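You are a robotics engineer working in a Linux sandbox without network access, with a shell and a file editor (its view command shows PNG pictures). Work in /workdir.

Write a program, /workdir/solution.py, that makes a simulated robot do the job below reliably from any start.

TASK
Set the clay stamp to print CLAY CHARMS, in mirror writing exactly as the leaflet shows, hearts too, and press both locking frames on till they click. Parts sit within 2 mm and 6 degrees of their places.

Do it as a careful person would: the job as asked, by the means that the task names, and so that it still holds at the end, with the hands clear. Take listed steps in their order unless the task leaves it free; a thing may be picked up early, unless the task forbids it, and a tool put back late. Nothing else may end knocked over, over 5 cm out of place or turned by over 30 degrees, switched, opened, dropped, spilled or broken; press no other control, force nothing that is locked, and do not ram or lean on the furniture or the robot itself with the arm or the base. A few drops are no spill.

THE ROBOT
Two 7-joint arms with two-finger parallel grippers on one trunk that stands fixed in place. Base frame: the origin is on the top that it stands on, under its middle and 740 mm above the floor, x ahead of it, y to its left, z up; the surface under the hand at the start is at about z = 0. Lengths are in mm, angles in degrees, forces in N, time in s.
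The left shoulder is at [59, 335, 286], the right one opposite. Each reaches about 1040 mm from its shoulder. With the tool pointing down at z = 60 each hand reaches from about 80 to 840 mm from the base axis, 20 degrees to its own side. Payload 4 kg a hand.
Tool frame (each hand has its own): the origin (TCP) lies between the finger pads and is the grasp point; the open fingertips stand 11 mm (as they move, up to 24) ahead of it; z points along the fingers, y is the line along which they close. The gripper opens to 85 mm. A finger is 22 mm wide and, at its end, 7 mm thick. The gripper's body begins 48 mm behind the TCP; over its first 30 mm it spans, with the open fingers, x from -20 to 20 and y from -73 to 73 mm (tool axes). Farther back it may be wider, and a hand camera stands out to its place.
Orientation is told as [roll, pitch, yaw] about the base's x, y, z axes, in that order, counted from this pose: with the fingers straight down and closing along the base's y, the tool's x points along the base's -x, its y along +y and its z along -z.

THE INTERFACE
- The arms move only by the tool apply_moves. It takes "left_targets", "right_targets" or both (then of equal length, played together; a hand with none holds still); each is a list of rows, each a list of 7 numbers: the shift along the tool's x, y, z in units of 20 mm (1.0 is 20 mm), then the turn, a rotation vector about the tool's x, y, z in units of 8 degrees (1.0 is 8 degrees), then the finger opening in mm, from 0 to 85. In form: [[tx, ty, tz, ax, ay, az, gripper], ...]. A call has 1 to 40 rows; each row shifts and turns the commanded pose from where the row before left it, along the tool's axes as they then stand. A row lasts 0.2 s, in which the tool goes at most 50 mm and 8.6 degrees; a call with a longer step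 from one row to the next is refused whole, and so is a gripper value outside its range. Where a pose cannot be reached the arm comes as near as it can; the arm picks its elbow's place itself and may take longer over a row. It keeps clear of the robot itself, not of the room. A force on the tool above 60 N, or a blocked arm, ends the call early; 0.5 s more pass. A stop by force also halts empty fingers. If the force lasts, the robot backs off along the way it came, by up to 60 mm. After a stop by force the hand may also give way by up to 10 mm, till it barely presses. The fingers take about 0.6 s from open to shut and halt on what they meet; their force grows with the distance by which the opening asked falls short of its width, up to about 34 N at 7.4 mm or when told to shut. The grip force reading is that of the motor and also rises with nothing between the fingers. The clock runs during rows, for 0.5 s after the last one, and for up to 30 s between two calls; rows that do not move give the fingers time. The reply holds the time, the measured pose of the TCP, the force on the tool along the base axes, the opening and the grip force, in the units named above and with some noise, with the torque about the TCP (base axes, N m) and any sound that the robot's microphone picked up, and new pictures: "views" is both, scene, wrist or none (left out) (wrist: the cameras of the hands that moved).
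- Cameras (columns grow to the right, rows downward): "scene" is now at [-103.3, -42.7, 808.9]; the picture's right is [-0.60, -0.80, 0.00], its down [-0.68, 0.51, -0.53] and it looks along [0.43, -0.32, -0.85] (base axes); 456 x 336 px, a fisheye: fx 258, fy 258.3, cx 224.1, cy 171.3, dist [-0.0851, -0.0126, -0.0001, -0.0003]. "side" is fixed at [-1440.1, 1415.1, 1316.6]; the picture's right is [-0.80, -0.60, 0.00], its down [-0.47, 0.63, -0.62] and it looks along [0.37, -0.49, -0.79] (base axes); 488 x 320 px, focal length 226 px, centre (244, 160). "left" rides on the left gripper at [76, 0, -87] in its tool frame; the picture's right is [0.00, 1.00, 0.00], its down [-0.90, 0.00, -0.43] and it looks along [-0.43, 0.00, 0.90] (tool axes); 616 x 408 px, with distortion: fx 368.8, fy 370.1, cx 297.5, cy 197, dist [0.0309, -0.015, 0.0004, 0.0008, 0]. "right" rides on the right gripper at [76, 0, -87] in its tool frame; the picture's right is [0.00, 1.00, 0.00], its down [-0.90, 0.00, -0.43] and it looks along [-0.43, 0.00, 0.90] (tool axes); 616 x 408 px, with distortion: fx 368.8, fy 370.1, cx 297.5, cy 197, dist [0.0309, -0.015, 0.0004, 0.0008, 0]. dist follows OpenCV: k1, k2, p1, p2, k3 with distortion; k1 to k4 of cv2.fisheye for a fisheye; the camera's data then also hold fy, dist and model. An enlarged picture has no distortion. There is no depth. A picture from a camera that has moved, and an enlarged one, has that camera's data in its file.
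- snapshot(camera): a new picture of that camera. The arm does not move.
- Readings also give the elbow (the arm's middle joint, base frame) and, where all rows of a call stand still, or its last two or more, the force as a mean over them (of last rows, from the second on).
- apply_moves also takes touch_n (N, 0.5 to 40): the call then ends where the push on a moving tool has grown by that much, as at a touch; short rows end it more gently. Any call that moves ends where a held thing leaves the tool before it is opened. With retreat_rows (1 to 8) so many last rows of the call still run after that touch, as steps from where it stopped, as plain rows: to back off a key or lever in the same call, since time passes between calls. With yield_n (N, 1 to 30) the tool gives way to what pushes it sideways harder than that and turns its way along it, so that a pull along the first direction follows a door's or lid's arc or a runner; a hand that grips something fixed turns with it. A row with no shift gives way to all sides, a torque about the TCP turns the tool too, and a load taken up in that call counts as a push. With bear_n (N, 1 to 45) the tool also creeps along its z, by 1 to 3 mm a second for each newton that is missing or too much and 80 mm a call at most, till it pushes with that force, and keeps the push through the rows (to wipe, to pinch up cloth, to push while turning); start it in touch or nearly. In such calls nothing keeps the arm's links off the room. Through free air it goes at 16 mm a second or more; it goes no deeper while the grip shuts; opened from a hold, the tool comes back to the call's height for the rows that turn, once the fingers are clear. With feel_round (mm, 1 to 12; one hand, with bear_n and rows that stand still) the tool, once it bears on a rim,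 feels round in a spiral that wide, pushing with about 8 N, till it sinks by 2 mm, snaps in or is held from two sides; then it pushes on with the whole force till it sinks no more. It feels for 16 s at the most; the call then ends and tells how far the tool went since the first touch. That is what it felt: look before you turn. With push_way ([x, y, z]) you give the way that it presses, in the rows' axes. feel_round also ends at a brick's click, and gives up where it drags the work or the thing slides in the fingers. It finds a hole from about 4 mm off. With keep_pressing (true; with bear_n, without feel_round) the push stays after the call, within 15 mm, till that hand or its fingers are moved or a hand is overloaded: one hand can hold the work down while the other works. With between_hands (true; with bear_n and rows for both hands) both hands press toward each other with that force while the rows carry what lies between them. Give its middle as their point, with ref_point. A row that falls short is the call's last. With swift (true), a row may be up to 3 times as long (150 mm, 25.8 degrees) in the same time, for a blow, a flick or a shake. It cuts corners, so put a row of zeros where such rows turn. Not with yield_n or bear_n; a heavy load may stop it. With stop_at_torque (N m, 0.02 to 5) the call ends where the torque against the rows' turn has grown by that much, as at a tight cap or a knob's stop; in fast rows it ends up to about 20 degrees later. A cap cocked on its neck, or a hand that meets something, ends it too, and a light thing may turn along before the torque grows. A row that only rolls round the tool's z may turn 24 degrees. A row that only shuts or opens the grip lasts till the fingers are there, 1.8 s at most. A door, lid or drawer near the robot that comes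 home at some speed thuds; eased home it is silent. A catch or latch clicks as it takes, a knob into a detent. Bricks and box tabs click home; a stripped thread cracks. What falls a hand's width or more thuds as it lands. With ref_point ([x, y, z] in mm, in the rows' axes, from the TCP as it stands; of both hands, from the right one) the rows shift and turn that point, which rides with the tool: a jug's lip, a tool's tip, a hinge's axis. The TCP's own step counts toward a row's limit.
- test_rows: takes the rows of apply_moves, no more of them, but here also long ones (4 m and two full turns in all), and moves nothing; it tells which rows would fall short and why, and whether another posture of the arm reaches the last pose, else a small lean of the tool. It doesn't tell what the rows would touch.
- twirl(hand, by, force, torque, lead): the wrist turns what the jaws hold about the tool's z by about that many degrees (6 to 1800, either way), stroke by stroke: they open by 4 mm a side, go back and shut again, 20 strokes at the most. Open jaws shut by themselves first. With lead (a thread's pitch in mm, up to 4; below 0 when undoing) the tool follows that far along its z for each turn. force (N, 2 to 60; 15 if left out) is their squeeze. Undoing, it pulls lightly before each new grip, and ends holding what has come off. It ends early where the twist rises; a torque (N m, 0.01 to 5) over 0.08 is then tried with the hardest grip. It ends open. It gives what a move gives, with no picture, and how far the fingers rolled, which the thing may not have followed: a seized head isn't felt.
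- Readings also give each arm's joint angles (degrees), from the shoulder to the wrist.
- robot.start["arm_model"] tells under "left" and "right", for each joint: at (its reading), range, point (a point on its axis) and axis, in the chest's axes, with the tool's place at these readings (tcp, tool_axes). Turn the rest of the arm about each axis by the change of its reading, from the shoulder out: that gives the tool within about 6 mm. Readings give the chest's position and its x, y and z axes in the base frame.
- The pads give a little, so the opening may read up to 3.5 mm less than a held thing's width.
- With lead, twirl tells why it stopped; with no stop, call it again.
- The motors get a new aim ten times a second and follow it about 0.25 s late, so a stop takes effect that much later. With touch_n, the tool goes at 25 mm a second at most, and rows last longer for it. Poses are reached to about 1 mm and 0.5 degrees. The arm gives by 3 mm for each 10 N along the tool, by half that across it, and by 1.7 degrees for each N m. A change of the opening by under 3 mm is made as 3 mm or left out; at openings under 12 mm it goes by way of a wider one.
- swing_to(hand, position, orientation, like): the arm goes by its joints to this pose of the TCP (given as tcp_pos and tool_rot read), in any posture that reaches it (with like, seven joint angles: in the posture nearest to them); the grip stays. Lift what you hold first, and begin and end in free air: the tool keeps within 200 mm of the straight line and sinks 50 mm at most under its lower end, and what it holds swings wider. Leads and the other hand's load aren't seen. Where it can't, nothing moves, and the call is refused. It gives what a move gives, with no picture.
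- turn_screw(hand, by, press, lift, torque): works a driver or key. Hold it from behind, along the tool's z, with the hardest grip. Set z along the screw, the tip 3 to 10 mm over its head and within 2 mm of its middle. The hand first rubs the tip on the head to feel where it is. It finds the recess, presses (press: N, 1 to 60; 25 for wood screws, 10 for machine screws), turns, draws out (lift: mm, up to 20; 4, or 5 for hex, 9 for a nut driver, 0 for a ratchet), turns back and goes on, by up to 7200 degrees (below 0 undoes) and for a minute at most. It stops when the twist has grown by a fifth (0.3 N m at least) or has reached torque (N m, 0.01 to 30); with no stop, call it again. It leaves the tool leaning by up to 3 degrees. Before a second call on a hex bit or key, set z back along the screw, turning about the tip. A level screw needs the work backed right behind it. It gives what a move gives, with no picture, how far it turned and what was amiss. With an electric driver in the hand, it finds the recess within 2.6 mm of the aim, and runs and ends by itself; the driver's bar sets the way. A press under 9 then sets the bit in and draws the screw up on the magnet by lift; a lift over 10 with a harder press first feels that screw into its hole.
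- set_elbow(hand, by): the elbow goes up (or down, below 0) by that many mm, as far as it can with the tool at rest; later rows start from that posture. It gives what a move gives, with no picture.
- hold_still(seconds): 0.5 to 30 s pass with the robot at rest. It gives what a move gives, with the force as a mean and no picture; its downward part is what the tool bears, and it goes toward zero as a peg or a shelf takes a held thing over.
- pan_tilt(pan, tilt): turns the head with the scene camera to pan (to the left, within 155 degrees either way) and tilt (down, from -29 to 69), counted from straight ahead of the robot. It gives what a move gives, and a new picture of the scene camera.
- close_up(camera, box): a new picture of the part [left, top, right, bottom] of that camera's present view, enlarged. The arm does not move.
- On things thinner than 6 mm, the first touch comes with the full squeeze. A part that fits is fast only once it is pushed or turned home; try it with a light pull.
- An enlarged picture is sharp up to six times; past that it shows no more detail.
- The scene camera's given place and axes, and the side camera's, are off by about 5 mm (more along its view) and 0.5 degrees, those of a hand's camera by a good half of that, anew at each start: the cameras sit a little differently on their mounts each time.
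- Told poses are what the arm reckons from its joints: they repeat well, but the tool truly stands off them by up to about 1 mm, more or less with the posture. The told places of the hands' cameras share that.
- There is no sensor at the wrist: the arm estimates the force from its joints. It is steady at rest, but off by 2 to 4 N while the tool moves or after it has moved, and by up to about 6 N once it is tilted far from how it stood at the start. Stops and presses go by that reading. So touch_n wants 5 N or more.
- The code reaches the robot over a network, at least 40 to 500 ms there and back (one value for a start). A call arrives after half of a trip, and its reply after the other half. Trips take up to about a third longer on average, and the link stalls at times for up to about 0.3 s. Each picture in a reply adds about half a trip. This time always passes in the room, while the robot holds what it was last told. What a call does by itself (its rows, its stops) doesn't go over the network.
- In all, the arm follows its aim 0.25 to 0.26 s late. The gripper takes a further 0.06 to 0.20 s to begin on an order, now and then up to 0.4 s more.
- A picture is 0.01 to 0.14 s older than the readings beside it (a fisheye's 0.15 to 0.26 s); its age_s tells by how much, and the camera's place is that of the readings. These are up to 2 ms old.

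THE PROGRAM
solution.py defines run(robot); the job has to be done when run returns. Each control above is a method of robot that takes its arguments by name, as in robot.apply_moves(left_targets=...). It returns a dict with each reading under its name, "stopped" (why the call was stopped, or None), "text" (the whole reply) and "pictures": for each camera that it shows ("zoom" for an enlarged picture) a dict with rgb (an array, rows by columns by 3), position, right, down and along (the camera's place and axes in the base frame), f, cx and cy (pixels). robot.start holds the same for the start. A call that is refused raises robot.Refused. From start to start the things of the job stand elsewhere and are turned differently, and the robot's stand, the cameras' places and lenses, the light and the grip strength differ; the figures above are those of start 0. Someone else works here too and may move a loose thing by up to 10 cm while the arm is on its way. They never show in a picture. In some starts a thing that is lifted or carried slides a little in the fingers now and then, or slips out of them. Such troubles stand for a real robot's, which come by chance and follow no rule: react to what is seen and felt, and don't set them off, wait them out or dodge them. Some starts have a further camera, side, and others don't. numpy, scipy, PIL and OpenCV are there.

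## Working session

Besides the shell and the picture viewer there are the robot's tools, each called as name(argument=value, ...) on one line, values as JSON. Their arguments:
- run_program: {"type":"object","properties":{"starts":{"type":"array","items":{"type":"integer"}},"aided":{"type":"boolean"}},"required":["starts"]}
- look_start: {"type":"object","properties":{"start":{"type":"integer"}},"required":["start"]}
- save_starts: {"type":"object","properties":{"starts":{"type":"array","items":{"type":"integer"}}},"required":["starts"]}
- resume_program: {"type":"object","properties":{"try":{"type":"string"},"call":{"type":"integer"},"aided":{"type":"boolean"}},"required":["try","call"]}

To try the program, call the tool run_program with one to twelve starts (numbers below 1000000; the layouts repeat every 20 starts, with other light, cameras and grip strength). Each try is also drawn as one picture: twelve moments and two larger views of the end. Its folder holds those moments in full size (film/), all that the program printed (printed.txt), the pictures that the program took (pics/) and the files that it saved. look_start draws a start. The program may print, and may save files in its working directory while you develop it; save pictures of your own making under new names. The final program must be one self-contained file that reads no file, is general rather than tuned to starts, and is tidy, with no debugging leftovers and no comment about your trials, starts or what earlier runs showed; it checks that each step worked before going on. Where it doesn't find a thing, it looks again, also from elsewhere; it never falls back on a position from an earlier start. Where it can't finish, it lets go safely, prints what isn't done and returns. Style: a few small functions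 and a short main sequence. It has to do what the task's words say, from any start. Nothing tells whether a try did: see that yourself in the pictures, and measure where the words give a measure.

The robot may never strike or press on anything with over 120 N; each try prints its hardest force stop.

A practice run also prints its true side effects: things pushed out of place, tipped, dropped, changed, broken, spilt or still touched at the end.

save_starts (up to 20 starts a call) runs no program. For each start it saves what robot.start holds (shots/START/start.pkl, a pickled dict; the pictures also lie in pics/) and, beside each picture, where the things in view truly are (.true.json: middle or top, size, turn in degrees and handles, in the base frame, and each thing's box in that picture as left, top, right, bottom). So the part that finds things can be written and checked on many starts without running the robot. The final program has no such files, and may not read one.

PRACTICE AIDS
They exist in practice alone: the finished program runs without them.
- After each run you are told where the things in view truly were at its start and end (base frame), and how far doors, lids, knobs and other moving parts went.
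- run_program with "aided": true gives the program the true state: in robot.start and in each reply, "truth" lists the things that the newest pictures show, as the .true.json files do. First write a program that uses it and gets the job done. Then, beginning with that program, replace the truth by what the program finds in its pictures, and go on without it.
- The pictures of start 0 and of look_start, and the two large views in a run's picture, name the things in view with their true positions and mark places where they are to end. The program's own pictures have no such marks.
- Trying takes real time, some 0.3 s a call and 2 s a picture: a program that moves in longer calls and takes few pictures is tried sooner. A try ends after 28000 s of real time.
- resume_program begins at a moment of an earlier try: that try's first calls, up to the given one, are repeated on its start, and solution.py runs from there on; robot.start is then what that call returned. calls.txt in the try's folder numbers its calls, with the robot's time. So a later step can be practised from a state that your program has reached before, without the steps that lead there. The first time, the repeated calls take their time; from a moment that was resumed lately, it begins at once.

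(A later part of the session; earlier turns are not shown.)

```bash
cd /workdir && cat src/f_stamp.py src/g_plan.py
```

```text
# ---------------------------------------------------------------- reading stamps

Stamp = collections.namedtuple("Stamp", "pose glyph")

LEVELS = np.array([TABLE_Z, BOARD_Z, BOARD_Z + PLATE_THICK - POCKET_DEPTH, BOARD_Z + PLATE_THICK])
UPRIGHT, LYING = [(0, 0, 0)], [(0, 90, 0), (101.5, 0, 0), (0, -90, 0), (-101.5, 0, 0)]
TIPPED = [(18, 0, 0), (-18, 0, 0), (0, 15, 0), (0, -15, 0)]
LEANING = [(a, 0, 0) for a in (20, 45, 70, 180)] + [(0, a, 0) for a in (20, 45, 70)]


def middle(T):
    return apply(T, STAMP_MIDDLE)


def settled(T):
    """Where a stamp that is let go ends up: one that is only tipped drops onto its foot."""
    return level(T, apply(T, STAMP_CORNERS)[:, 2].min()) if tilt(T) < 25 else T


@functools.lru_cache(None)
def glyph_image(glyph):
    """A stamp's top at 2 pixels to the millimetre, rows along its x and columns along its y."""
    image = np.full((36 * 8, 34 * 8), 255, np.uint8)
    lines = [np.round(np.array(stroke)[:, ::-1] * 16 + (135.5, 143.5)).astype(np.int32) for stroke in STROKES[glyph]]
    if glyph == "*":
        cv2.fillPoly(image, lines, 0)
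    cv2.polylines(image, lines, False, 0, 4 if glyph == "*" else 42)
    return cv2.GaussianBlur(cv2.resize(image, (34, 36), interpolation=cv2.INTER_AREA).astype(np.float32), (0, 0), 1)


def raised_glyph(glyph, slant):
    """The glyph with the dark sides of its 2 mm relief, as a ray of that slope (x and y to z) sees them."""
    return np.min([cv2.getRectSubPix(glyph_image(glyph), (34, 36), (16.5 + s * slant[1], 17.5 + s * slant[0]))
                   for s in (-2, 0, 2)], 0)


def read_glyph(view, T, turns, reach):
    """The glyph, pose and score that match a stamp's top best, within `reach` mm of T and at one of the turns."""
    n, best = int(2 * reach), []
    grid = np.mgrid[-17.5 - n:18 + n, -16.5 - n:17 + n, 54:55].reshape(3, 36 + 2 * n, -1).transpose(1, 2, 0) / 2
    shade = 0.68 * np.percentile(sample(view.rgb[..., 1], view.project(apply(T, grid))), 97)
    green = cv2.GaussianBlur(np.minimum(view.rgb[..., 1], np.float32(shade)), (0, 0), 0.3 * view.scale(T[:3, 3]))
    for turn in turns:
        turned = T @ pose(turn=(0, 0, turn))
        patch = sample(green, view.project(apply(turned, grid)))
        ray = apply(np.linalg.inv(turned), view.eye) - (0, 0, 27)
        slant = ray[:2] / max(ray[2], 0.3 * np.linalg.norm(ray))
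        for glyph in STROKES:
            match = cv2.matchTemplate(patch, raised_glyph(glyph, slant), cv2.TM_CCOEFF_NORMED)
            _, score, _, (y, x) = cv2.minMaxLoc(match)
            best.append((score, glyph, turn, (x - n) / 2, (y - n) / 2))
    score, glyph, turn, x, y = max(best)
    return glyph, T @ pose(turn=(0, 0, turn)) @ pose((x, y, 0)), score


def face_points(solid, chosen):
    """Points spread over a solid's big faces, with their normals."""
    out = []
    for plane in solid.planes[np.abs(solid.planes[:, :3]).max(1) > 0.99]:
        corners = solid.corners[np.abs(solid.corners @ plane[:3] + plane[3]) < 1e-3]
        if chosen(plane):
            out += [np.r_[corners.mean(0) * (1 - k) + c * k, plane[:3]] for c in corners for k in (0.35, 0.75)]
    return np.array(out)


FACES = [(CREAM, face_points(BODY, lambda plane: abs(plane[2]) < 0.5)),
         (TAN, face_points(FOOT, lambda plane: plane[2] < 0.5))]


def colour_match(view, T, grey, shifts=np.zeros((1, 2))):
    """How well the faces in sight show the body's and the foot's colours, for each shift in the picture."""
    total, count = 0, 1e-6
    for colour, faces in FACES:
        points = apply(T, faces[:, :3])
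        facing = ((faces[:, 3:] @ T[:3, :3].T) * (view.eye - points)).sum(1) / np.linalg.norm(view.eye - points[0])
        seen = warmth(sample(view.log, view.project(points)[:, None] + shifts)) - grey
        total = total + np.maximum(facing, 0) @ ramp(np.abs(seen - colour - 0.02), 0.17, 0.08)
        count += np.maximum(facing, 0).sum()
    return total / count


def tumbled_guesses(view, at, grey):
    """The likeliest ways for a stamp to lie near a point, by edges and colours."""
    scale, guesses = view.scale(at), []
    shifts = np.mgrid[-9:10:1.5, -9:10:1.5].reshape(2, -1).T * scale
    smooth = cv2.GaussianBlur(view.log, (0, 0), 0.7 * scale)
    slopes = np.dstack([cv2.Sobel(smooth, -1, *d) * scale / 8 for d in ((1, 0), (0, 1))])
    for rest, spin in itertools.product(UPRIGHT + LYING[:2] + LEANING, range(0, 360, 15)):
        T = pose(at, (0, 0, spin)) @ pose(turn=rest) @ pose(-STAMP_MIDDLE)
        _, uv, normal = visible_edges(view, STAMP, T)
        if len(uv) > 30:
            g = sample(slopes[..., [1, 4]], uv[::2, None] + shifts)
            across = np.abs((g * normal[::2, None]).sum(2))
            edges = (across ** 2 / (np.linalg.norm(g, axis=2) ** 2 + 0.03 ** 2)).mean(0)
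            score = edges + 0.5 * colour_match(view, T, grey, shifts)
            shift = view.pose[:3, :2] @ shifts[score.argmax()] / scale
            guesses.append((score.max(), len(guesses), pose(shift) @ T))
    return [T for _, _, T in sorted(guesses, reverse=True)[:12]]


def glyph_match(view, T):
    """A gain if the stamp's top faces the camera and shows a glyph there, a loss if it shows none."""
    to_eye = view.eye - middle(T)
    return read_glyph(view, T, (0, 180), 0.5)[2] - 0.75 if T[:3, 2] @ to_eye > 0.5 * np.linalg.norm(to_eye) else 0


def examine(views, at, grey, blinds):
    """The stamp near a point, or None. Its glyph is None unless it stands upright. A second view tells its depth."""
    view = views[0]

    def likeliest(views, guesses, reaches):
        tries = [fit(views, STAMP, T, reaches, (9, 9, 9, 15, 15, 15), blinds) for T in guesses]
        tries = [(T, quality + glyph_match(views[-1], T)) for T, quality in tries]
        return max(tries, key=lambda found: found[1] + 0.5 * colour_match(view, found[0], grey)[0])

    _, T, _ = read_glyph(view, pose(at - STAMP_MIDDLE), range(0, 360, 6), 13)
    T, quality = likeliest([view], [T @ pose(turn=(0, 0, a)) for a in (-10, 0, 10)], (2.5, 2, 1.5, 1, 0.7, 0.5))
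    if quality < 0.8:
        T, quality = likeliest([view], [T, *tumbled_guesses(view, at, grey)], (3, 2.5, 2, 1.5, 1, 0.7, 0.5))
    if quality > 0.5 and len(views) > 1:
        along_ray = [pose((middle(T) - view.eye) * k) @ T for k in np.linspace(-0.15, 0.15, 21)]
        T, quality = likeliest(views, along_ray, (1.5, 1.2, 1.2))
    if quality < 0.55:
        return None
    if tilt(T) > 8:
        return Stamp(T, None)
    glyph, read, score = read_glyph(view, T, (0, 180), 1.5)
    return Stamp(pose(T[:3, 3], read[:3, :3]), glyph if score > 0.8 else None)


# ---------------------------------------------------------------- choosing grasps

Grasp = collections.namedtuple("Grasp", "pose width cost")
Plan = collections.namedtuple("Plan", "cost grasp opening target")

CROWDING = {8: 0.0, 5: 0.1, 3: 0.4, 2: 1.0, 1: 2.5}

# Holds on a frame: the y and z of the fingertips, the roll of the tool and the width between the pads.
ACROSS = ((0, 3.4, 0, 32),)
BY_A_BAR = tuple((side * y, z, side * roll, width) for side in (-1, 1)
                 for y, z, roll, width in ((13.2, 3.4, 0, 6), (12.6, 6.3, -15, 6), (10, 5, -90, 10)))


class Terrain:
    """The height of everything on the table, a cell to the millimetre, grown by the margins of CROWDING."""

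    def __init__(self, bodies, leaflet):
        self.xy = np.mgrid[AREA_LOW[0]:AREA_HIGH[0], AREA_LOW[1]:AREA_HIGH[1]].transpose(1, 2, 0)
        height = np.zeros(self.xy.shape[:2], np.float32)
        for corners in sorted((apply(T, solid.corners) for T, solid in bodies), key=lambda c: c[:, 2].max()):
            outline = cv2.convexHull(((corners[:, :2] - AREA_LOW)[:, ::-1] * 16).round().astype(np.int32))
            cv2.fillConvexPoly(height, outline, corners[:, 2].max(), shift=4)
        for (x, y), radius, top in (((0, 0), 55, 90), ((0, 0), 22, 900), ((40, 335), 90, 300), ((40, -335), 90, 300)):
            cv2.circle(height, (int(y - AREA_LOW[1]), int(x - AREA_LOW[0])), radius, top, -1)
        height[:, 0] = 900
        self.height = np.maximum(height, leaflet_height(self.xy, leaflet)).astype(np.float32)
        self.grown = {m: cv2.dilate(self.height, cv2.getStructuringElement(cv2.MORPH_ELLIPSE, (2 * m - 1,) * 2))
                      for m in CROWDING}

    def over(self, points, margin, room):
        """Whether all points lie by `room` above what is within `margin` of them."""
        i, j = np.clip((points[:, :2] - AREA_LOW).round().astype(int), 0, np.subtract(self.height.shape, 1)).T
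        return (points[:, 2] > self.grown[margin][i, j] + room).all()

    def crowding(self, T, opening):
        """What it costs to hold the hand there: little with room to spare, infinite where it can't be."""
        points = apply(T, hand_points(opening))
        if points[:, 2].min() < TABLE_Z + 2.5:
            return np.inf
        cost = next((c for margin, c in CROWDING.items() if self.over(points, margin, 2.5)), np.inf)
        return cost if cost < np.inf and reachable(T) and reachable(backed(T)) else np.inf

    def free_spots(self, near):
        """Roomy, flat places on the way between the given poses: three that the hand reaches well, one far out."""
        floor = np.minimum(self.height, BOARD_Z + 1).round()
        flat = (floor <= BOARD_Z) & (cv2.morphologyEx(floor, cv2.MORPH_GRADIENT, np.ones((3, 3))) == 0)
        room = cv2.distanceTransform(flat.astype(np.uint8), cv2.DIST_L2, 5)[::5, ::5]
        xy, spots = self.xy[::5, ::5], []
        score = np.minimum(room, 55) - 0.03 * sum(np.linalg.norm(xy - T[:2, 3], axis=2) for T in near)
        score[np.abs(xy[..., 1]) > 200] = -np.inf
        for radius, leeway in ((530, 100), (530, 100), (530, 100), (740, 40)):
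            ring = np.abs(np.linalg.norm(xy - SHOULDER[:2], axis=2) - radius) < leeway
            i, j = np.unravel_index(np.where(ring, score, -np.inf).argmax(), score.shape)
            spots.append(np.r_[xy[i, j], floor[5 * i, 5 * j]])
            score[np.linalg.norm(xy - xy[i, j], axis=2) < 100] = -np.inf
        return spots

    def stages(self, spots, corners, rests, cost=0):
        """The (cost, pose) ways to rest a part on the spots, best not leaning along the arm."""
        found = []
        for (k, spot), spin, rest in itertools.product(enumerate(spots), range(0, 360, 30), rests):
            T = pose(spot, (0, 0, spin)) @ pose(turn=rest) @ pose(-corners.mean(0))
            T = raised(T, spot[2] - apply(T, corners)[:, 2].min())
            found.append((cost + 0.2 * k + 0.005 * abs(T[:2, 2] @ (T[:2, 3] - SHOULDER[:2])), T))
        return found


@functools.lru_cache(None)
def stamp_grasps(most_lean, least_area, spins=(0, 90, 180, 270)):
    """Tool poses in a stamp's axes at which the pads lie on two sides or edges of its body and miss its foot."""
    side, grasps = np.mgrid[-9.5:10, 0:1, 0.5:25].reshape(3, -1).T, []
    for lean, depth, slide in itertools.product(range(-most_lean, most_lean + 1, 10), (-3, 0, 3, 6), range(-8, 9, 2)):
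        G = pose((0, 0, 19)) @ DOWN @ pose(turn=(0, lean, 0)) @ pose((slide, 0, depth - tip(19)))
        x, _, z = apply(np.linalg.inv(G), side).T
        touched = side[(np.abs(x) < 11) & (z < tip(19)), 2]
        area = (touched > 10).sum()
        for spin in spins:
            if area >= least_area and (spin % 180 == 90 or touched.min() > 12):
                cost = max(0, 1 - area / 220) * 1.5 + 0.01 * abs(slide) + (0.05 if spin % 180 else 0)
                width = round(np.abs(pose(turn=(0, 0, spin))[:2, 1]) @ (20, 19))
                grasps.append(Grasp(pose(turn=(0, 0, spin)) @ G, width, cost))
    return grasps


@functools.lru_cache(None)
def frame_grasps(holds):
    """Tool poses in a frame's axes for these holds, best a little toward the camera's end."""
    grasps = []
    for (y, z, roll, width), spin, lean, slide in itertools.product(holds, (0, 180), range(-24, 25, 8),
                                                                    range(-50, 51, 10)):
        G = pose((slide, y, z), (roll, 0, 0)) @ pose((0, 0, 11 * abs(np.sin(np.radians(lean))))) @ DOWN
        G = pose(turn=(0, 0, spin)) @ backed(G @ pose(turn=(0, lean, 0)), tip(width))
        grasps.append(Grasp(G, width, abs(slide + 10) / 40 + abs(lean) / 16 + bool(roll)))
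    return grasps


def best_plan(terrain, tool, thing, grasps, targets, worst):
    """The cheapest way to take a thing and set it on one of the (cost, pose) targets, or None."""
    def effort(T, before):
        lean = tilt(T @ DOWN)
        return (lean / 50) ** 2 + angle(T, before) / 600 if lean < 66 else np.inf

    best = Plan(np.inf, None, None, None)
    for cost, grasp in sorted(((g.cost + effort(thing @ g.pose, tool), g) for g in grasps), key=lambda c: c[0]):
        if cost >= best.cost:
            break
        pick = thing @ grasp.pose
        crowding, opening = min((terrain.crowding(pick, grasp.width + more) + extra, grasp.width + more)
                                for more, extra in ((12, 0), (7, 0.3)))
        if crowding > worst:
            continue
        ranked = [(cost + crowding + extra + effort(T @ grasp.pose, pick), T) for extra, T in targets]
        for total, target in sorted(ranked, key=lambda c: c[0]):
            if total >= best.cost:
                break
            crowding = terrain.crowding(target @ grasp.pose, grasp.width)
            if crowding <= worst:
                crowding = max(crowding, terrain.crowding(target @ grasp.pose, grasp.width + 8))
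            if crowding <= worst and total + crowding < best.cost:
                best = Plan(total + crowding, grasp, opening, target)
    return best if best.grasp else None


def first_plan(terrain, tool, thing, options):
    """The plan for the first of the (targets, grasps) options that has one, a roomy one before a tight one."""
    for worst, (targets, grasps) in itertools.product((1.3, 3), options):
        plan = best_plan(terrain, tool, thing, grasps, targets, worst) if targets else None
        if plan:
            return plan, targets is options[0][0]
    raise Trouble("a part can't be reached")
```

```bash
cd /workdir && cat src/h_bench.py src/z_main.py
```

```text
# ---------------------------------------------------------------- what is known of the table

# Where the hand's camera surveys from: its x, and how far the tool leans outward.
STATIONS = ((760, 25), (530, 25), (330, 25), (300, 0))
SURVEY_Y = (-20, 130, -90)


class Bench:
    """The hand, the loose things, and the slots and rows that are done."""

    def __init__(self, robot):
        self.hand = Hand(robot)
        self.board, self.plate, self.grey = None, pose(turn=(0, 0, 180)), 0.0
        self.stamps, self.frames, self.filled, self.locked = [], [], set(), set()
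        self.surveys, self.calibrated = 0, False

    def row_pose(self, row):
        return self.plate @ pose((0, ROW_Y * (1 - 2 * row), PLATE_THICK))

    def slot_pose(self, slot):
        return self.row_pose(slot[0]) @ pose(((slot[1] - 2.5) * PITCH, 0, -POCKET_DEPTH))

    def floor(self, at):
        on_board = BOARD_Z if covered(at[:2], self.board, 402, 152) else TABLE_Z
        return self.plate[2, 3] + PLATE_THICK if covered(at[:2], self.plate, 90, 52) else on_board

    def mounted(self, but=None):
        """The bodies that stand on the plate."""
        return ([(self.slot_pose(slot), HEAD) for slot in self.filled - {but}]
                + [(self.row_pose(row), bar) for row in self.locked for bar in FRAME.solids])

    def terrain(self, but=None):
        bodies = [(self.board, BOARD_BULK), *((self.plate, solid) for solid in (PLATE_BULK, *PINS)), *self.mounted()]
        bodies += [(stamp.pose, solid) for stamp in self.stamps if stamp is not but for solid in (FOOT, HEAD)]
        return Terrain(bodies + [(T, FRAME_BULK) for T in self.frames], self.hand.leaflet)

    def examine(self, views, at):
        """The stamp near a point, set down on what bears it; two views tell that height themselves."""
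        stamp = examine(views, at, self.grey, [(self.plate, PLATE_BULK), *self.mounted()])
        if stamp is None:
            return None
        T, ray = stamp.pose, middle(stamp.pose) - views[-1].eye
        lowest = apply(T, STAMP_CORNERS)[:, 2].min()
        floor = self.floor(middle(T)) if len(views) == 1 else LEVELS[np.abs(LEVELS - lowest).argmin()]
        if len(views) == 1 or abs(floor - lowest) < 3:
            T = pose(ray / ray[2] * (floor - lowest)) @ T
        return stamp._replace(pose=settled(T) if tilt(T) < 4 else T)

    def sits_in(self, stamp, slot):
        glyph, place = LAYOUT[slot[0]][slot[1]], self.slot_pose(slot)
        turn = angle(stamp.pose, place)
        return (stamp.glyph == glyph and gap(stamp.pose, place) < 2.5
                and (min(turn, 180 - turn) if glyph in SYMMETRIC else turn) < 5)

    def sits_on(self, frame, row):
        turn = angle(frame, self.row_pose(row))
        return gap(frame, self.row_pose(row)) < 2.5 and min(turn, 180 - turn) < 3


def station(x, y, lean):
    T = tool_pose((0, 0, 0), 180, (0, -lean, 0))
    return pulled_in(pose((x, y, 400) - (T @ CAMERA)[:3, 3]) @ T)


def survey(bench):
    """Looks the whole table over, each time from another line, and reads the stamps that are new."""
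    hand, views = bench.hand, []
    stations = [station(x, SURVEY_Y[bench.surveys % len(SURVEY_Y)], lean) for x, lean in STATIONS]
    bench.surveys += 1
    for T in stations:
        hand.travel(T, 85)
        views.append(hand.look())
    bench.grey = np.nanpercentile(warmth(top_view(views, TABLE_Z)), 30)
    guesses = [*shifted(find_plate(views, bench.grey, heading(bench.plate)), (-5, 0, 5), (-5, 0, 5)), bench.plate]
    fit_plate(bench, views, guesses, (4, 3, 2, 2), least=0.3)
    if not bench.calibrated:
        calibrate(bench)
        for view in views:
            view.mount(hand.mount)
    if bench.board is None:
        hand.leaflet, bench.board = find_leaflet(views, bench.grey), find_board(views, bench.grey)
    taken = leaflet_height(CELLS, hand.leaflet) > 5
    for row in bench.locked:
        taken |= covered(CELLS, bench.row_pose(row), 100, 26)
    bench.frames = find_frames(views, bench.grey, taken, bench.floor)
    for slot in bench.filled:
        taken |= covered(CELLS, bench.slot_pose(slot), 17, 16)
    read_stamps(bench, stamp_spots(views, bench.grey, taken), stations, views)
    tops = [middle(stamp.pose)[2] + 16 for stamp in bench.stamps] + [T[2, 3] + 36 for T in bench.frames]
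    hand.clear_z = max([CLEAR_Z] + [top + 12 for top in tops])


def read_stamps(bench, spots, stations, views):
    """Takes a close look at each spot where no stamp was known, from the station that sees it best."""
    def best_station(spot):
        around = spot + rectangle(22, 22, 0)
        return np.argmin([np.linalg.norm(view.eye - spot) + 500 * (~view.shows(around)).sum() for view in views])

    def known(spot, within):
        return any(np.linalg.norm((middle(stamp.pose) - spot)[:2]) < within for stamp in bench.stamps)

    bench.stamps = [stamp for stamp in bench.stamps
                    if any(np.linalg.norm((middle(stamp.pose) - spot)[:2]) < 8 for spot in spots)]
    for k in reversed(range(len(stations))):
        for spot in spots:
            if best_station(spot) == k and not known(spot, 14):
                if gap(bench.hand.aim, stations[k]) > 10:
                    bench.hand.travel(stations[k])
                spot = views[k].locate(views[k].project(spot), bench.floor(spot) + 20) - (0, 0, 6)
                stamp = bench.examine([bench.hand.look(spot, 34)], spot)
                if stamp and not known(middle(stamp.pose), 14):
                    bench.stamps.append(stamp)


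def calibrate(bench):
    """Finds how the camera really sits on the hand, from three sides of the plate."""
    hand, seen, mount, plate = bench.hand, [], np.eye(4), bench.plate

    def poses(x):
        return pose(x[:3], x[3:6]), pose((*x[6:8], BOARD_Z), (0, 0, x[8]))

    def misses(x):
        sitting, lying = poses(x)
        return np.concatenate([twist(lying @ top, told @ sitting @ T @ top) / (0.3, 0.3, 0.3, 1.5, 0.4, 0.15)
                               for told, T in seen] + [x[:6] / (3, 3, 4, 0.3, 0.3, 0.3)])

    top = pose((0, 0, PLATE_THICK))
    for spin in (180, 90, 0):
        hand.hover(tool_pose((*bench.plate[:2, 3], 110), spin), 85)
        view = hand.look()
        view.mount(mount)
        T, _ = best_fit([view], PLATE, shifted(plate, (-6, 0, 6), (-6, 0, 6), (-8, 0, 8)), (6, 4, 3, 2, 1.5),
                        (50, 50, 20, 0.3, 0.3, 3))
        T, quality = best_fit([view], PLATE, shifted(T, range(-8, 9, 2), (-3, 0, 3)), (2, 1.5, 1, 1, 0.7, 0.7),
                              (9, 9, 3, 0.3, 1, 3))
        seen.append((view.told, np.linalg.inv(view.pose) @ T))
        found = least_squares(misses, np.r_[np.zeros(6), plate[:2, 3], heading(plate)])
        if quality < 0.45 or np.abs(found.fun).max() > 6:
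            raise Trouble("the views of the plate don't agree")
        mount, plate = poses(found.x)
    hand.mount, bench.plate, bench.calibrated = mount, plate, True


def fit_plate(bench, views, guesses, reaches, blinds=(), least=0.45):
    """Takes the plate's pose from the guess that fits best, each with what stands on the plate in the way."""
    mounted = [(np.linalg.inv(bench.plate) @ T, solid) for T, solid in bench.mounted()]
    tries = [fit(views, PLATE, guess, reaches, (6, 6, 0.3, 0.05, 0.05, 3),
                 [*((guess @ T, solid) for T, solid in mounted), *blinds]) for guess in guesses]
    T, quality = max(tries, key=lambda found: found[1])
    if quality < least:
        raise Trouble("the plate is not where it was")
    bench.plate = level(T, T[2, 3])


def look_at_plate(bench, tool):
    """Checks the plate's place, ends included, from above it with the tool turned as given."""
    hand = bench.hand
    camera_side = np.r_[(tool @ CAMERA)[:2, 3] - apply(tool, (0, 0, 100))[:2], 0]
    at = bench.plate[:3, 3] + 25 * camera_side / np.linalg.norm(camera_side) + (0, 0, 115)
    hand.hover(pose(at, tool[:3, :3]))
    view = hand.look()
    blinds = held_bodies(hand, view)
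    fit_plate(bench, [view], shifted(bench.plate, (-4, 0, 4), (-3, 0, 3)), (3, 2, 1.5, 1), blinds)
    if fit([view], PLATE_ENDS, bench.plate, (1.5,), (0.01,) * 6, [*bench.mounted(), *blinds])[1] < 0.4:
        raise Trouble("the plate is not where it was")


# ---------------------------------------------------------------- the job

MOST_STEPS, MOST_TROUBLES = 70, 12


def next_step(bench):
    """Clears the plate, sets the stamps row by row, then the frames. Returns False when nothing is left."""
    strays = [T for T in bench.frames if covered(apply(T, FRAME.points)[:, :2], bench.plate, 88, 50).any()]
    empty = [slot for slot in SLOTS if slot not in bench.filled]
    unlocked = [row for row in range(2) if row not in bench.locked]
    if strays:
        set_frame(bench, strays[0], None)
    elif empty:
        set_stamp(bench, empty[0])
    elif unlocked:
        recheck(bench)
        set_frame(bench, choose_frame(bench, unlocked[0]), unlocked[0])
    return bool(empty or unlocked)


def report(bench, slots, rows):
    for row, column in sorted(set(SLOTS) - bench.filled | slots):
        print(f"Not done: the stamp {LAYOUT[row][column]} in row {row + 1}, pocket {column + 1}")
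    for row in sorted({0, 1} - bench.locked | rows):
        print(f"Not done: the frame of row {row + 1}")


def run(robot):
    bench, lost, troubles, amiss = Bench(robot), True, 0, (set(), set())
    park_right_arm(robot)
    for _ in range(MOST_STEPS):
        try:
            if lost:
                let_go(bench.hand)
                if troubles > MOST_TROUBLES:
                    break
                survey(bench)
                lost = False
            if not next_step(bench):
                amiss = inspect(bench)
                bench.hand.hover(raised(bench.hand.aim, 150))
                break
        except (Trouble, robot.Refused) as trouble:
            print(f"Looking again: {trouble}")
            lost, troubles = True, troubles + 1
    report(bench, *amiss)
```

```bash
cd /workdir && cat src/i_work.py; cat exp/rec.py exp/drop.py; cat t39.py
```

```text
# ---------------------------------------------------------------- taking and setting down

def held_bodies(hand, view):
    if not hand.load:
        return []
    T = view.tool @ np.linalg.inv(hand.load.grasp)
    return [(T, solid) for solid in ((FOOT, HEAD) if hand.load.shape is STAMP else FRAME.solids)]


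def two_views(hand, tool, at, half, opening):
    """Looks at a point from beside and from the place where the hand starts down to the tool pose."""
    views = []
    for T in (backed(tool, 60) @ pose((-40, 0, 0)), backed(tool)):
        hand.hover(off_mast(T) if not views else T, opening)
        views.append(hand.look(at, half))
    return views


def take(hand, shape, thing, plan):
    """Grips a thing and lifts it a little. Returns False, with open fingers, if it resists that pull."""
    tool = thing @ plan.grasp.pose
    hand.travel(backed(tool, 35), plan.opening)
    if not hand.feel(tool, 12):
        raise Trouble("the fingers met something on the way down")
    hand.grip(0)
    if not 0.62 * plan.grasp.width < hand.width < plan.grasp.width + 2.5:
        hand.grip(plan.opening)
        raise Trouble("the grip missed")
    hand.load = Load(shape, np.linalg.inv(thing) @ hand.tool, round(hand.width), thing)
    if hand.feel(raised(hand.aim, 8), 10):
        return True
    if not hand.holds():
        raise Trouble("the load slipped out")
    release(hand)
    return False


def measure_load(hand, view):
    """Finds how the load really lies between the pads. It may have slid or pitched, the less the likelier."""
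    load, best = hand.load, (0.3, None)
    held = pose((0, -np.linalg.inv(load.grasp)[1, 3], -15)) @ np.linalg.inv(load.grasp)
    reaches = (1.5, 1, 0.7, 0.5) if load.shape is STAMP else (4, 3, 2, 1, 0.7, 0.5)
    slides = np.array(list(itertools.product(range(-6, 7), (0, 3, 6, 9), range(-20, 21, 4))))
    for cost, (x, z, pitch) in sorted(zip(np.abs(slides) @ (0.04, 0.03, 0.01), slides.tolist())):
        if 1 - cost > best[0]:
            guess = view.tool @ pose((x, 0, z + 15), (0, pitch, 0)) @ held
            T, quality = fit([view], load.shape, guess, reaches, np.array([1, 1, 1, 2, 2, 2]) * reaches[0] / 1.5)
            best = max(best, (quality - cost, T), key=lambda found: found[0])
    if best[1] is None:
        raise Trouble("what the hand holds can't be made out")
    hand.load = load._replace(grasp=np.linalg.inv(best[1]) @ view.tool)


def lower(hand, target, near):
    """Lowers the load onto its target, feeling round if it catches. Returns whether it came that near."""
    goal = target @ hand.load.grasp
    hand.glide(line(hand.aim, hand.lifted(goal), 10))
    hand.feel(raised(goal, -0.3), 10)
    if hand.tool[2, 3] - goal[2, 3] > near:
        hand.press(8, feel_round=2)
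    if not hand.holds():
        raise Trouble("the load slipped out")
    return hand.tool[2, 3] - goal[2, 3] < near


def release(hand):
    hand.grip(hand.load.width + 8)
    hand.load = None
    hand.glide(line(hand.aim, backed(hand.aim, 15), 15))
    hand.rise()


def set_down(hand, target):
    hand.hover(target @ hand.load.grasp)
    lower(hand, target, np.inf)
    release(hand)


def let_go(hand):
    """Sets what is still held back where it was taken, and lifts the hand clear."""
    hand.grip(hand.opening)
    if hand.holds():
        set_down(hand, hand.load.home)
    hand.load = None
    hand.rise()


# ---------------------------------------------------------------- the steps

def plan_stamp(bench, stamp, slot):
    """A plan that puts the stamp in the slot, else one that stands it where it can be taken better."""
    terrain, tool, glyph = bench.terrain(but=stamp), bench.hand.aim, LAYOUT[slot[0]][slot[1]]
    pockets = [(0, bench.slot_pose(slot) @ pose(turn=(0, 0, turn))) for turn in (0, 180)
               if stamp.glyph == glyph and (turn == 0 or glyph in SYMMETRIC)]
    stages = functools.partial(terrain.stages, terrain.free_spots([stamp.pose, bench.plate]), STAMP_CORNERS)
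    fallen = tilt(stamp.pose) > 25
    return first_plan(terrain, tool, stamp.pose, [
        (pockets, stamp_grasps(20, 170)),
        (stages(UPRIGHT) + stages(TIPPED if fallen else [], 0.4), stamp_grasps(100, 80)),
        (stages(LYING if fallen else []), stamp_grasps(100, 80)),
        (stages(UPRIGHT), stamp_grasps(100, 80, (43.5, 136.5, 223.5, 316.5)))])


def choose_stamp(bench, glyph):
    """What strayed onto the plate comes first, then a stamp with that glyph, then one that can't be read."""
    def distance(stamp):
        return tilt(stamp.pose) * 10 + gap(stamp.pose, bench.plate)

    strays = [stamp for stamp in bench.stamps if covered(middle(stamp.pose)[:2], bench.plate, 92, 54)]
    fitting, unread = ([stamp for stamp in bench.stamps if stamp.glyph == g] for g in (glyph, None))
    if not strays + fitting + unread:
        bench.stamps = []
        recheck(bench)
        raise Trouble(f"no stamp {glyph} is in sight")
    return min(strays or fitting or unread, key=distance)


def set_stamp(bench, slot):
    """Moves one stamp: into the slot if it can go there at once, else to a better place."""
    hand, rough = bench.hand, choose_stamp(bench, LAYOUT[slot[0]][slot[1]])
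    plan, _ = plan_stamp(bench, rough, slot)
    at = middle(rough.pose)
    stamp = bench.examine(two_views(hand, rough.pose @ plan.grasp.pose, at, 36, plan.opening), at)
    bench.stamps = [other for other in bench.stamps if other is not rough]
    if stamp is None:
        raise Trouble("a stamp is not where it was")
    pockets = {other for other in SLOTS if bench.sits_in(stamp, other)}
    if pockets:
        bench.filled |= pockets
        return
    if stamp.glyph not in (None, rough.glyph):
        bench.stamps.append(stamp)
        return
    plan, direct = plan_stamp(bench, stamp, slot)
    if not take(hand, STAMP, stamp.pose, plan):
        raise Trouble("a stamp is stuck")
    if direct:
        insert(bench, slot, np.linalg.inv(bench.plate) @ plan.target)
    else:
        set_down(hand, plan.target)
        bench.stamps.append(Stamp(settled(plan.target), stamp.glyph))


def fit_on_plate(bench, place, half, near):
    """Measures the load over its place, which is given in the plate's axes, and brings it down there."""
    hand = bench.hand
    look_at_plate(bench, bench.plate @ place @ hand.load.grasp)
    for _ in range(2):
        hand.hover(bench.plate @ place @ hand.load.grasp)
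        view = hand.look(apply(hand.tool, (0, 0, 35)), half)
        measure_load(hand, view)
        fit_plate(bench, [view], [bench.plate], (1.5, 1, 0.7), held_bodies(hand, view))
        if lower(hand, bench.plate @ place, near):
            return release(hand)
    raise Trouble("a part won't go into its place")


def insert(bench, slot, place):
    """Lowers the held stamp into its pocket, lets go and checks how it sits."""
    hand = bench.hand
    fit_on_plate(bench, place, 55, 3.5)
    hand.hover(hand.aim @ pose((-25, 0, -15)))
    at = middle(bench.slot_pose(slot))
    if not seated(bench, hand.look(at, 30), slot):
        raise Trouble("a stamp doesn't sit in its pocket")
    bench.filled.add(slot)


def seated(bench, view, slot):
    blinds = [(bench.plate, PLATE_BULK), *bench.mounted(but=slot)]
    T, quality = fit([view], STAMP, bench.slot_pose(slot), (1.5, 1, 0.7, 0.5), (3, 3, 3, 4, 4, 4), blinds)
    glyph, _, score = read_glyph(view, T, (0,), 1)
    return quality > 0.45 and score > 0.8 and bench.sits_in(Stamp(T, glyph), slot)


def plan_frame(bench, frame, row):
    """A plan that puts the frame on the row, if one is given, else one that lays it where it can be taken better."""
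    terrain = bench.terrain()
    seats = [(0, bench.row_pose(row) @ pose(turn=(0, 0, turn))) for turn in (0, 180) if row is not None]
    spots = terrain.free_spots([frame, bench.plate])
    stages = [(cost, T) for roll in (0, -30, 30, -55, 55)
              for cost, T in terrain.stages(spots, FRAME_BULK.corners, [(roll, 0, 0)], abs(roll) / 30)
              if terrain.over(apply(T, FRAME.points), 8, -1)]
    return first_plan(terrain, bench.hand.aim, frame,
                      [(seats, frame_grasps(ACROSS)), (stages, frame_grasps(ACROSS + BY_A_BAR))])


def look_at_frame(bench, rough):
    """The frame's pose, from two pictures taken side by side across it."""
    hand, views = bench.hand, []
    tool = min((level(rough, rough[2, 3] + 105) @ pose(turn=(0, 0, turn)) @ DOWN for turn in (0, 180)),
               key=lambda T: angle(T, hand.aim) + 999 * (not reachable(pulled_in(T))))
    inward = np.sign(tool[:3, 1] @ (SHOULDER - tool[:3, 3]))
    for aside in (70, 0):
        hand.hover(off_mast(pulled_in(tool @ pose((-20, 0, 0))) @ pose((0, inward * aside, 0))), 85)
        views.append(hand.look())
    others = bench.frames + [bench.row_pose(row) for row in bench.locked]
    frame, quality = examine_frame(views, rough, bench.grey, others, [(bench.plate, PLATE_BULK), *bench.mounted()])
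    if quality < 0.5:
        raise Trouble("a frame is not where it was")
    return frame


def set_frame(bench, rough, row):
    """Moves one frame: onto the row and home if it can go there at once, else to a better place."""
    hand, bench.frames = bench.hand, [T for T in bench.frames if T is not rough]
    frame = look_at_frame(bench, rough)
    plan, direct = plan_frame(bench, frame, row)
    if not take(hand, FRAME, frame, plan):
        rows = {row for row in range(2) if bench.sits_on(frame, row)}
        if not rows:
            raise Trouble("a frame is stuck")
        bench.locked |= rows
    elif direct:
        fit_on_plate(bench, np.linalg.inv(bench.plate) @ plan.target, 120, 4)
        press_frame(bench, row)
    else:
        set_down(hand, plan.target)
        bench.frames.append(level(plan.target, bench.floor(plan.target[:3, 3])))


def choose_frame(bench, row):
    """The frame that lies farthest to the row's side."""
    if not bench.frames:
        raise Trouble("no frame is in sight")
    return min(bench.frames, key=lambda T: gap(T, bench.row_pose(row)) - gap(T, bench.row_pose(1 - row)))


def press_frame(bench, row):
    """Presses on the frame's long bars, a fingertip on either side of the stamps, till it clicks."""
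    hand, top = bench.hand, raised(bench.row_pose(row), 10)
    tool = min((backed(top @ pose(turn=(0, 0, turn)) @ DOWN, tip(24)) for turn in (0, 180)),
               key=lambda T: angle(T, hand.aim))
    hand.travel(backed(tool, 25), 24)
    hand.heard = ""
    hand.feel(tool, 6)
    if gap(hand.tool, tool) > 5:
        raise Trouble("a frame stands too high")
    for force in (32, 44):
        hand.press(force)
        if "snap" in hand.heard or "click" in hand.heard:
            bench.locked.add(row)
            break
    hand.follow(line(hand.aim, raised(hand.aim, 10), 5))
    if row not in bench.locked:
        raise Trouble("a frame did not click")


def inspect(bench):
    """Looks at the plate from above its two halves. Returns the filled slots and locked rows that look amiss."""
    hand, slots, rows = bench.hand, set(bench.filled), set(bench.locked)
    heads = [(bench.slot_pose(slot), HEAD) for slot in bench.filled]
    for x in (0, -45, 45):
        if slots or rows:
            hand.hover(tool_pose(apply(bench.plate, (x, -28, 100)), heading(bench.plate) - 90), 85)
            view = hand.look()
            fit_plate(bench, [view], shifted(bench.plate, (-4, 0, 4), (-3, 0, 3)), (3, 2, 1.5, 1))
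            slots = {slot for slot in slots if not seated(bench, hand.look(middle(bench.slot_pose(slot)), 30), slot)}
            fits = {row: fit([view], FRAME, bench.row_pose(row), (3, 2, 1.5, 1), (3, 3, 3, 2, 2, 2), heads) for row in rows}
            rows = {row for row, (T, quality) in fits.items() if quality < 0.45 or not bench.sits_on(T, row)}
    return slots, rows


def recheck(bench):
    """Makes sure that the stamps of the open rows still sit in their pockets."""
    amiss = {slot for slot in inspect(bench)[0] if slot[0] not in bench.locked}
    if amiss:
        bench.filled -= amiss
        raise Trouble("a stamp no longer sits in its pocket")
import pickle, time, traceback
MODEL={'arm_model': {'left': {'at': [-5.69, 16.2, -38.34, 88.46, 10.2, 78.86, 146.49], 'range': [[-175.0, 175.0], [-126.0, 126.0], [-175.0, 175.0], [2.0, 145.0], [-175.0, 175.0], [-117.0, 117.0], [-175.0, 175.0]], 'point': [[60.0, 330.0, -128.3], [59.5, 335.3, 0.0], [117.2, 347.5, 202.1], [172.4, 348.0, 405.2], [339.6, 229.7, 366.1], [426.2, 172.2, 345.7], [426.2, 172.1, 178.2]], 'axis': [[0.0, 0.0, -1.0], [-0.0992, 0.9951, 0.0], [0.2776, 0.0277, 0.9603], [0.5151, 0.8395, -0.1731], [0.8181, -0.5417, -0.1929], [0.5522, 0.8337, 0.0007], [0.0006, 0.0004, -1.0]], 'slides': [False, False, False, False, False, False, False], 'tcp': [426.3, 172.2, 36.2], 'tool_axes': [[-1.0, 0.0001, -0.0006], [0.0001, 1.0, 0.0004], [0.0006, 0.0004, -1.0]]}, 'right': {'at': [-7.64, 17.63, -39.52, 95.56, 11.69, 70.93, 145.64], 'range': [[-175.0, 175.0], [-126.0, 126.0], [-175.0, 175.0], [2.0, 145.0], [-175.0, 175.0], [-117.0, 117.0], [-175.0, 175.0]], 'point': [[60.0, -330.0, -128.3], [59.3, -335.3, 0.0], [121.6, -350.1, 200.5], [181.6, -353.2, 402.3], [341.0, -236.4, 335.8], [423.6, -179.7, 301.4], [423.7, -179.2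, 133.9]], 'axis': [[0.0, 0.0, 1.0], [0.1329, 0.9911, 0.0], [-0.3002, 0.0403, -0.953], [-0.4985, 0.8452, 0.1927], [-0.7804, -0.5343, 0.3248], [-0.5647, 0.8253, 0.001], [-0.001, -0.002, 1.0]], 'slides': [False, False, False, False, False, False, False], 'tcp': [423.8, -178.9, -8.1], 'tool_axes': [[-1.0, -0.0004, -0.001], [-0.0004, 1.0, 0.002], [0.001, 0.002, -1.0]]}}}
class Rec:
    def __init__(s, robot):
        s.r=robot; s.Refused=robot.Refused; s.start=robot.start; [s.start.setdefault(k,v) for k,v in MODEL.items()]; s.start.setdefault('pictures',{}).setdefault('left',{'cx':303,'cy':202,'f':369}); s.log=[('start',{},s.strip(robot.start))]; s.t=0; s.pics=0
    def strip(s,o):
        o=dict(o); o['pictures']={k:{a:b for a,b in p.items() if a!='rgb'} for k,p in o.get('pictures',{}).items()}
        return o
    def __getattr__(s,name):
        def call(**k):
            try: o=getattr(s.r,name)(**k)
            except s.Refused as e:
                s.log.append((name,k,{'refused':str(e)})); say('REFUSED',name,e); raise
            s.log.append((name,k,s.strip(o))); s.t=o.get('t',s.t); s.pics+=name=='close_up'
            if o.get('stopped'): say('   stopped:',o['stopped'][:90],o.get('left_ft_force'))
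            if name=='swing_to' and k['hand']=='left': say('   UNFLIP',o['left_joint angles'])
            if 'short by' in o['text']: say('   short:',[l for l in o['text'].split('\n') if 'short by' in l][0][:200])
            for l in o['text'].split('\n'):
                if 'heard' in l.lower(): say('   SOUND',l[:150])
            return o
        return call
    def save(s): pickle.dump(s.log,open('log.pkl','wb'))
def say(*a):
    with open('detail.txt','a') as f: print('#%d p%d %.0fs'%(len(REC.log)-1,REC.pics,REC.t),*a,file=f)
def brief(T): return '(%.1f %.1f %.1f h%.1f t%.1f)'%(*T[:3,3],heading(T),tilt(T))
def spy(name,after=None,before=None,owner=None):
    f=getattr(owner,name) if owner else globals().get(name)
    if f is None: return
    def g(*a,**k):
        pre=before(*a,**k) if before else None
        try: r=f(*a,**k)
        except Trouble as e:
            if not hasattr(e,'said'): e.said=1; say('TROUBLE in',name,e)
            raise
        if after: say(name,after(r,pre,*a,**k))
        return r
    if owner: setattr(owner,name,g)
    else: globals()[name]=g
LASTFIT=[0]
_fit=fit
def fit(*a,**k):
    r=_fit(*a,**k); LASTFIT[0]=max(LASTFIT[0],r[1]); return r
def q():
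    v=LASTFIT[0]; LASTFIT[0]=0; return 'q%.2f'%v
spy('survey',lambda r,p,b:'plate %s stamps %s frames %s leaflet %s'%(brief(b.plate),' '.join('%s(%.0f,%.0f)'%(s.glyph,*s.pose[:2,3]) for s in b.stamps),[brief(T) for T in b.frames],b.hand.leaflet))
spy('calibrate',lambda r,p,b:twist(np.eye(4),b.hand.mount).round(2).tolist())
spy('examine',lambda r,p,b,views,at:'%d %s %s'%(len(views),r and (r.glyph,brief(r.pose)),q()),lambda *a:q(),owner=Bench)
spy('plan_stamp',lambda r,p,b,st,slot:'%s %s direct=%s cost %.1f open %d lean %.0f -> %s'%(slot,st.glyph,r[1],r[0].cost,r[0].opening,tilt(st.pose@r[0].grasp.pose@DOWN),brief(r[0].target)))
spy('take',lambda r,p,h,*a:'%s width %.1f force %s'%(r,h.width,h.reply['left_ft_force']))
spy('measure_load',lambda r,p,h,v:'%s %s'%(twist(np.linalg.inv(p),np.linalg.inv(h.load.grasp)).round(1),q()),lambda h,v:(q(),h.load.grasp)[1])
spy('fit_plate',lambda r,p,b,*a,**k:'%s %s'%(twist(p,b.plate).round(1)[[0,1,2,5]],q()),lambda b,*a,**k:(q(),b.plate)[1])
spy('lower',lambda r,p,h,T,*a:'%s off %s force %s'%(r,twist(T,h.tool@np.linalg.inv(h.load.grasp)).round(1),h.reply['left_ft_force']))
spy('press',lambda r,p,h,*a,**k:'%s moved %s force %s'%(a,(h.tool[:3,3]-p).round(1),h.reply['left_ft_force']),lambda h,*a,**k:h.tool[:3,3],owner=Hand)
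spy('plan_frame',lambda r,p,b,F,row:'%s %s direct=%s cost %.1f open %d lean %.0f -> %s'%(row,brief(F),r[1],r[0].cost,r[0].opening,tilt(F@r[0].grasp.pose@DOWN),brief(r[0].target)))
spy('examine_frame',lambda r,p,*a:'%s q%.2f'%(brief(r[0]),r[1]))
spy('seated',lambda r,p,*a:'%s %s'%(r,q()),lambda *a:q())
spy('inspect',lambda r,p,*a:r)
for n in ('look_at_plate','set_stamp','insert','fit_on_plate','set_down','let_go','set_frame','look_at_frame','press_frame'): spy(n)
_run=run
def run(robot):
    global REC
    np.set_printoptions(suppress=True,linewidth=200,precision=1)
    REC=Rec(robot); t0=time.time()
    try: _run(REC)
    finally:
        REC.save(); print('calls',len(REC.log),'pics',REC.pics,'sim %.0f'%REC.t,'real %.0f'%(time.time()-t0))
# practice only: lets go of loads in mid-carry
DROPS={'STAMP':[3,0.25],'FRAME':[3,0.9]}
DROP={'rows':None,'rng':None}
_take2=take
def take(hand,shape,thing,plan):
    if DROP['rng'] is None: DROP['rng']=np.random.default_rng(int(abs(np.sum(hand.mount))*1e6)%99991)
    r=_take2(hand,shape,thing,plan); d=DROPS['STAMP' if shape is STAMP else 'FRAME']; DROP['rows']=None
    if r and d[0]>0 and plan.grasp.width>12 and DROP['rng'].random()<d[1]: DROP['rows']=int(DROP['rng'].integers(2,26 if shape is STAMP else 19)); DROP['d']=d
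    return r
_follow=Hand.follow
def follow(self,path,still=0,**o):
    if self.load and DROP['rows'] is not None and not o and path and self.opening==0:
        if len(path)<=DROP['rows']: DROP['rows']-=len(path)
        else:
            k=DROP['rows']; DROP['rows']=None; DROP['d'][0]-=1; rows=[]
            for i,T in enumerate(path[:k+1]+[path[k]]*2):
                rows.append([*(twist(self.aim,T)/(20,20,20,8,8,8)).tolist(),0.0 if i<k else self.load.width+25.0]); self.aim=T
            self.read(self.robot.apply_moves(left_targets=rows,views='none')); self.aim=self.tool
            say('DROPPED at',brief(self.tool@np.linalg.inv(self.load.grasp)))
            self.reply=dict(self.reply,stopped='test drop'); return False
    return _follow(self,path,still,**o)
Hand.follow=follow
from cases import *
load_src(globals(),'abcdefgh')
def brief(T): return '(%.1f %.1f %.1f h%.1f t%.1f)'%(*middle(T),heading(T),tilt(T))
ims=[]
for s,true in ((42,(487,-14,36)),(68,(450,-52,38)),(73,(557,-57,41)),):
    d=f'runs/022_start{s}'; log=pickle.load(open(d+'/log.pkl','rb')); ev=parse(d); mount=mount_of(globals(),ev)
    b=Bench.__new__(Bench); b.filled=set(); b.locked=set(); b.board=pose((470,-30,0)); cnt=0
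    last=max(n for n,w,r in ev if w=='DROPPED')
    high=[i for i in range(len(log)) if log[i][0]=='close_up' and log[i][1]['box']==[0,0,616,408] and log[i][2]['pictures']['zoom']['position'][2]>330]
    for n,what,rest in ev:
        if what=='plan_stamp': slot=eval(rest[:6])
        if what=='seated' and rest.startswith('True') and n<last: b.filled.add(slot)
        if what=='survey' and n>last and cnt<3:
            cnt+=1; b.plate=briefs(globals(),rest)[0][0]; idx=[i for i in high if i<n][-4:]
            views=[mkview(globals(),d,log,i,mount) for i in idx]; b.grey=np.nanpercentile(warmth(top_view(views,0)),30)
            taken=np.zeros(CELLS.shape[:2],bool)
            for sl in b.filled: taken|=covered(CELLS,b.slot_pose(sl),17,16)
            sp=[p for p in stamp_spots(views,b.grey,taken) if covered(p[:2],b.plate,110,70)]
            print(s,n,'spots',[p[:2].tolist() for p in sp])
            for i in range(idx[-1]+1,n+1):
                if log[i][0]=='close_up':
                    v=mkview(globals(),d,log,i,mount); c=np.array(v.rgb.shape[1::-1])/2
                    if np.abs(v.project(np.array(true,float))-c).max()<110:
                        at=v.locate(c,47)-(0,0,6); r=b.examine([v],at); r2=b.examine([v],np.array(true,float))
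                        print('   ',i,at,[e[2] for e in ev if e[0]==i and e[1]=='examine'],r and brief(r.pose),r2 and brief(r2.pose))
                        im=v.rgb.astype(np.uint8).copy(); dots(im,v.project(at)[None],(255,0,0),4)
                        if r2: dots(im,visible_edges(v,STAMP,r2.pose)[1])
                        ims.append(im)
tile(ims,4,'o.png',0.7)
```

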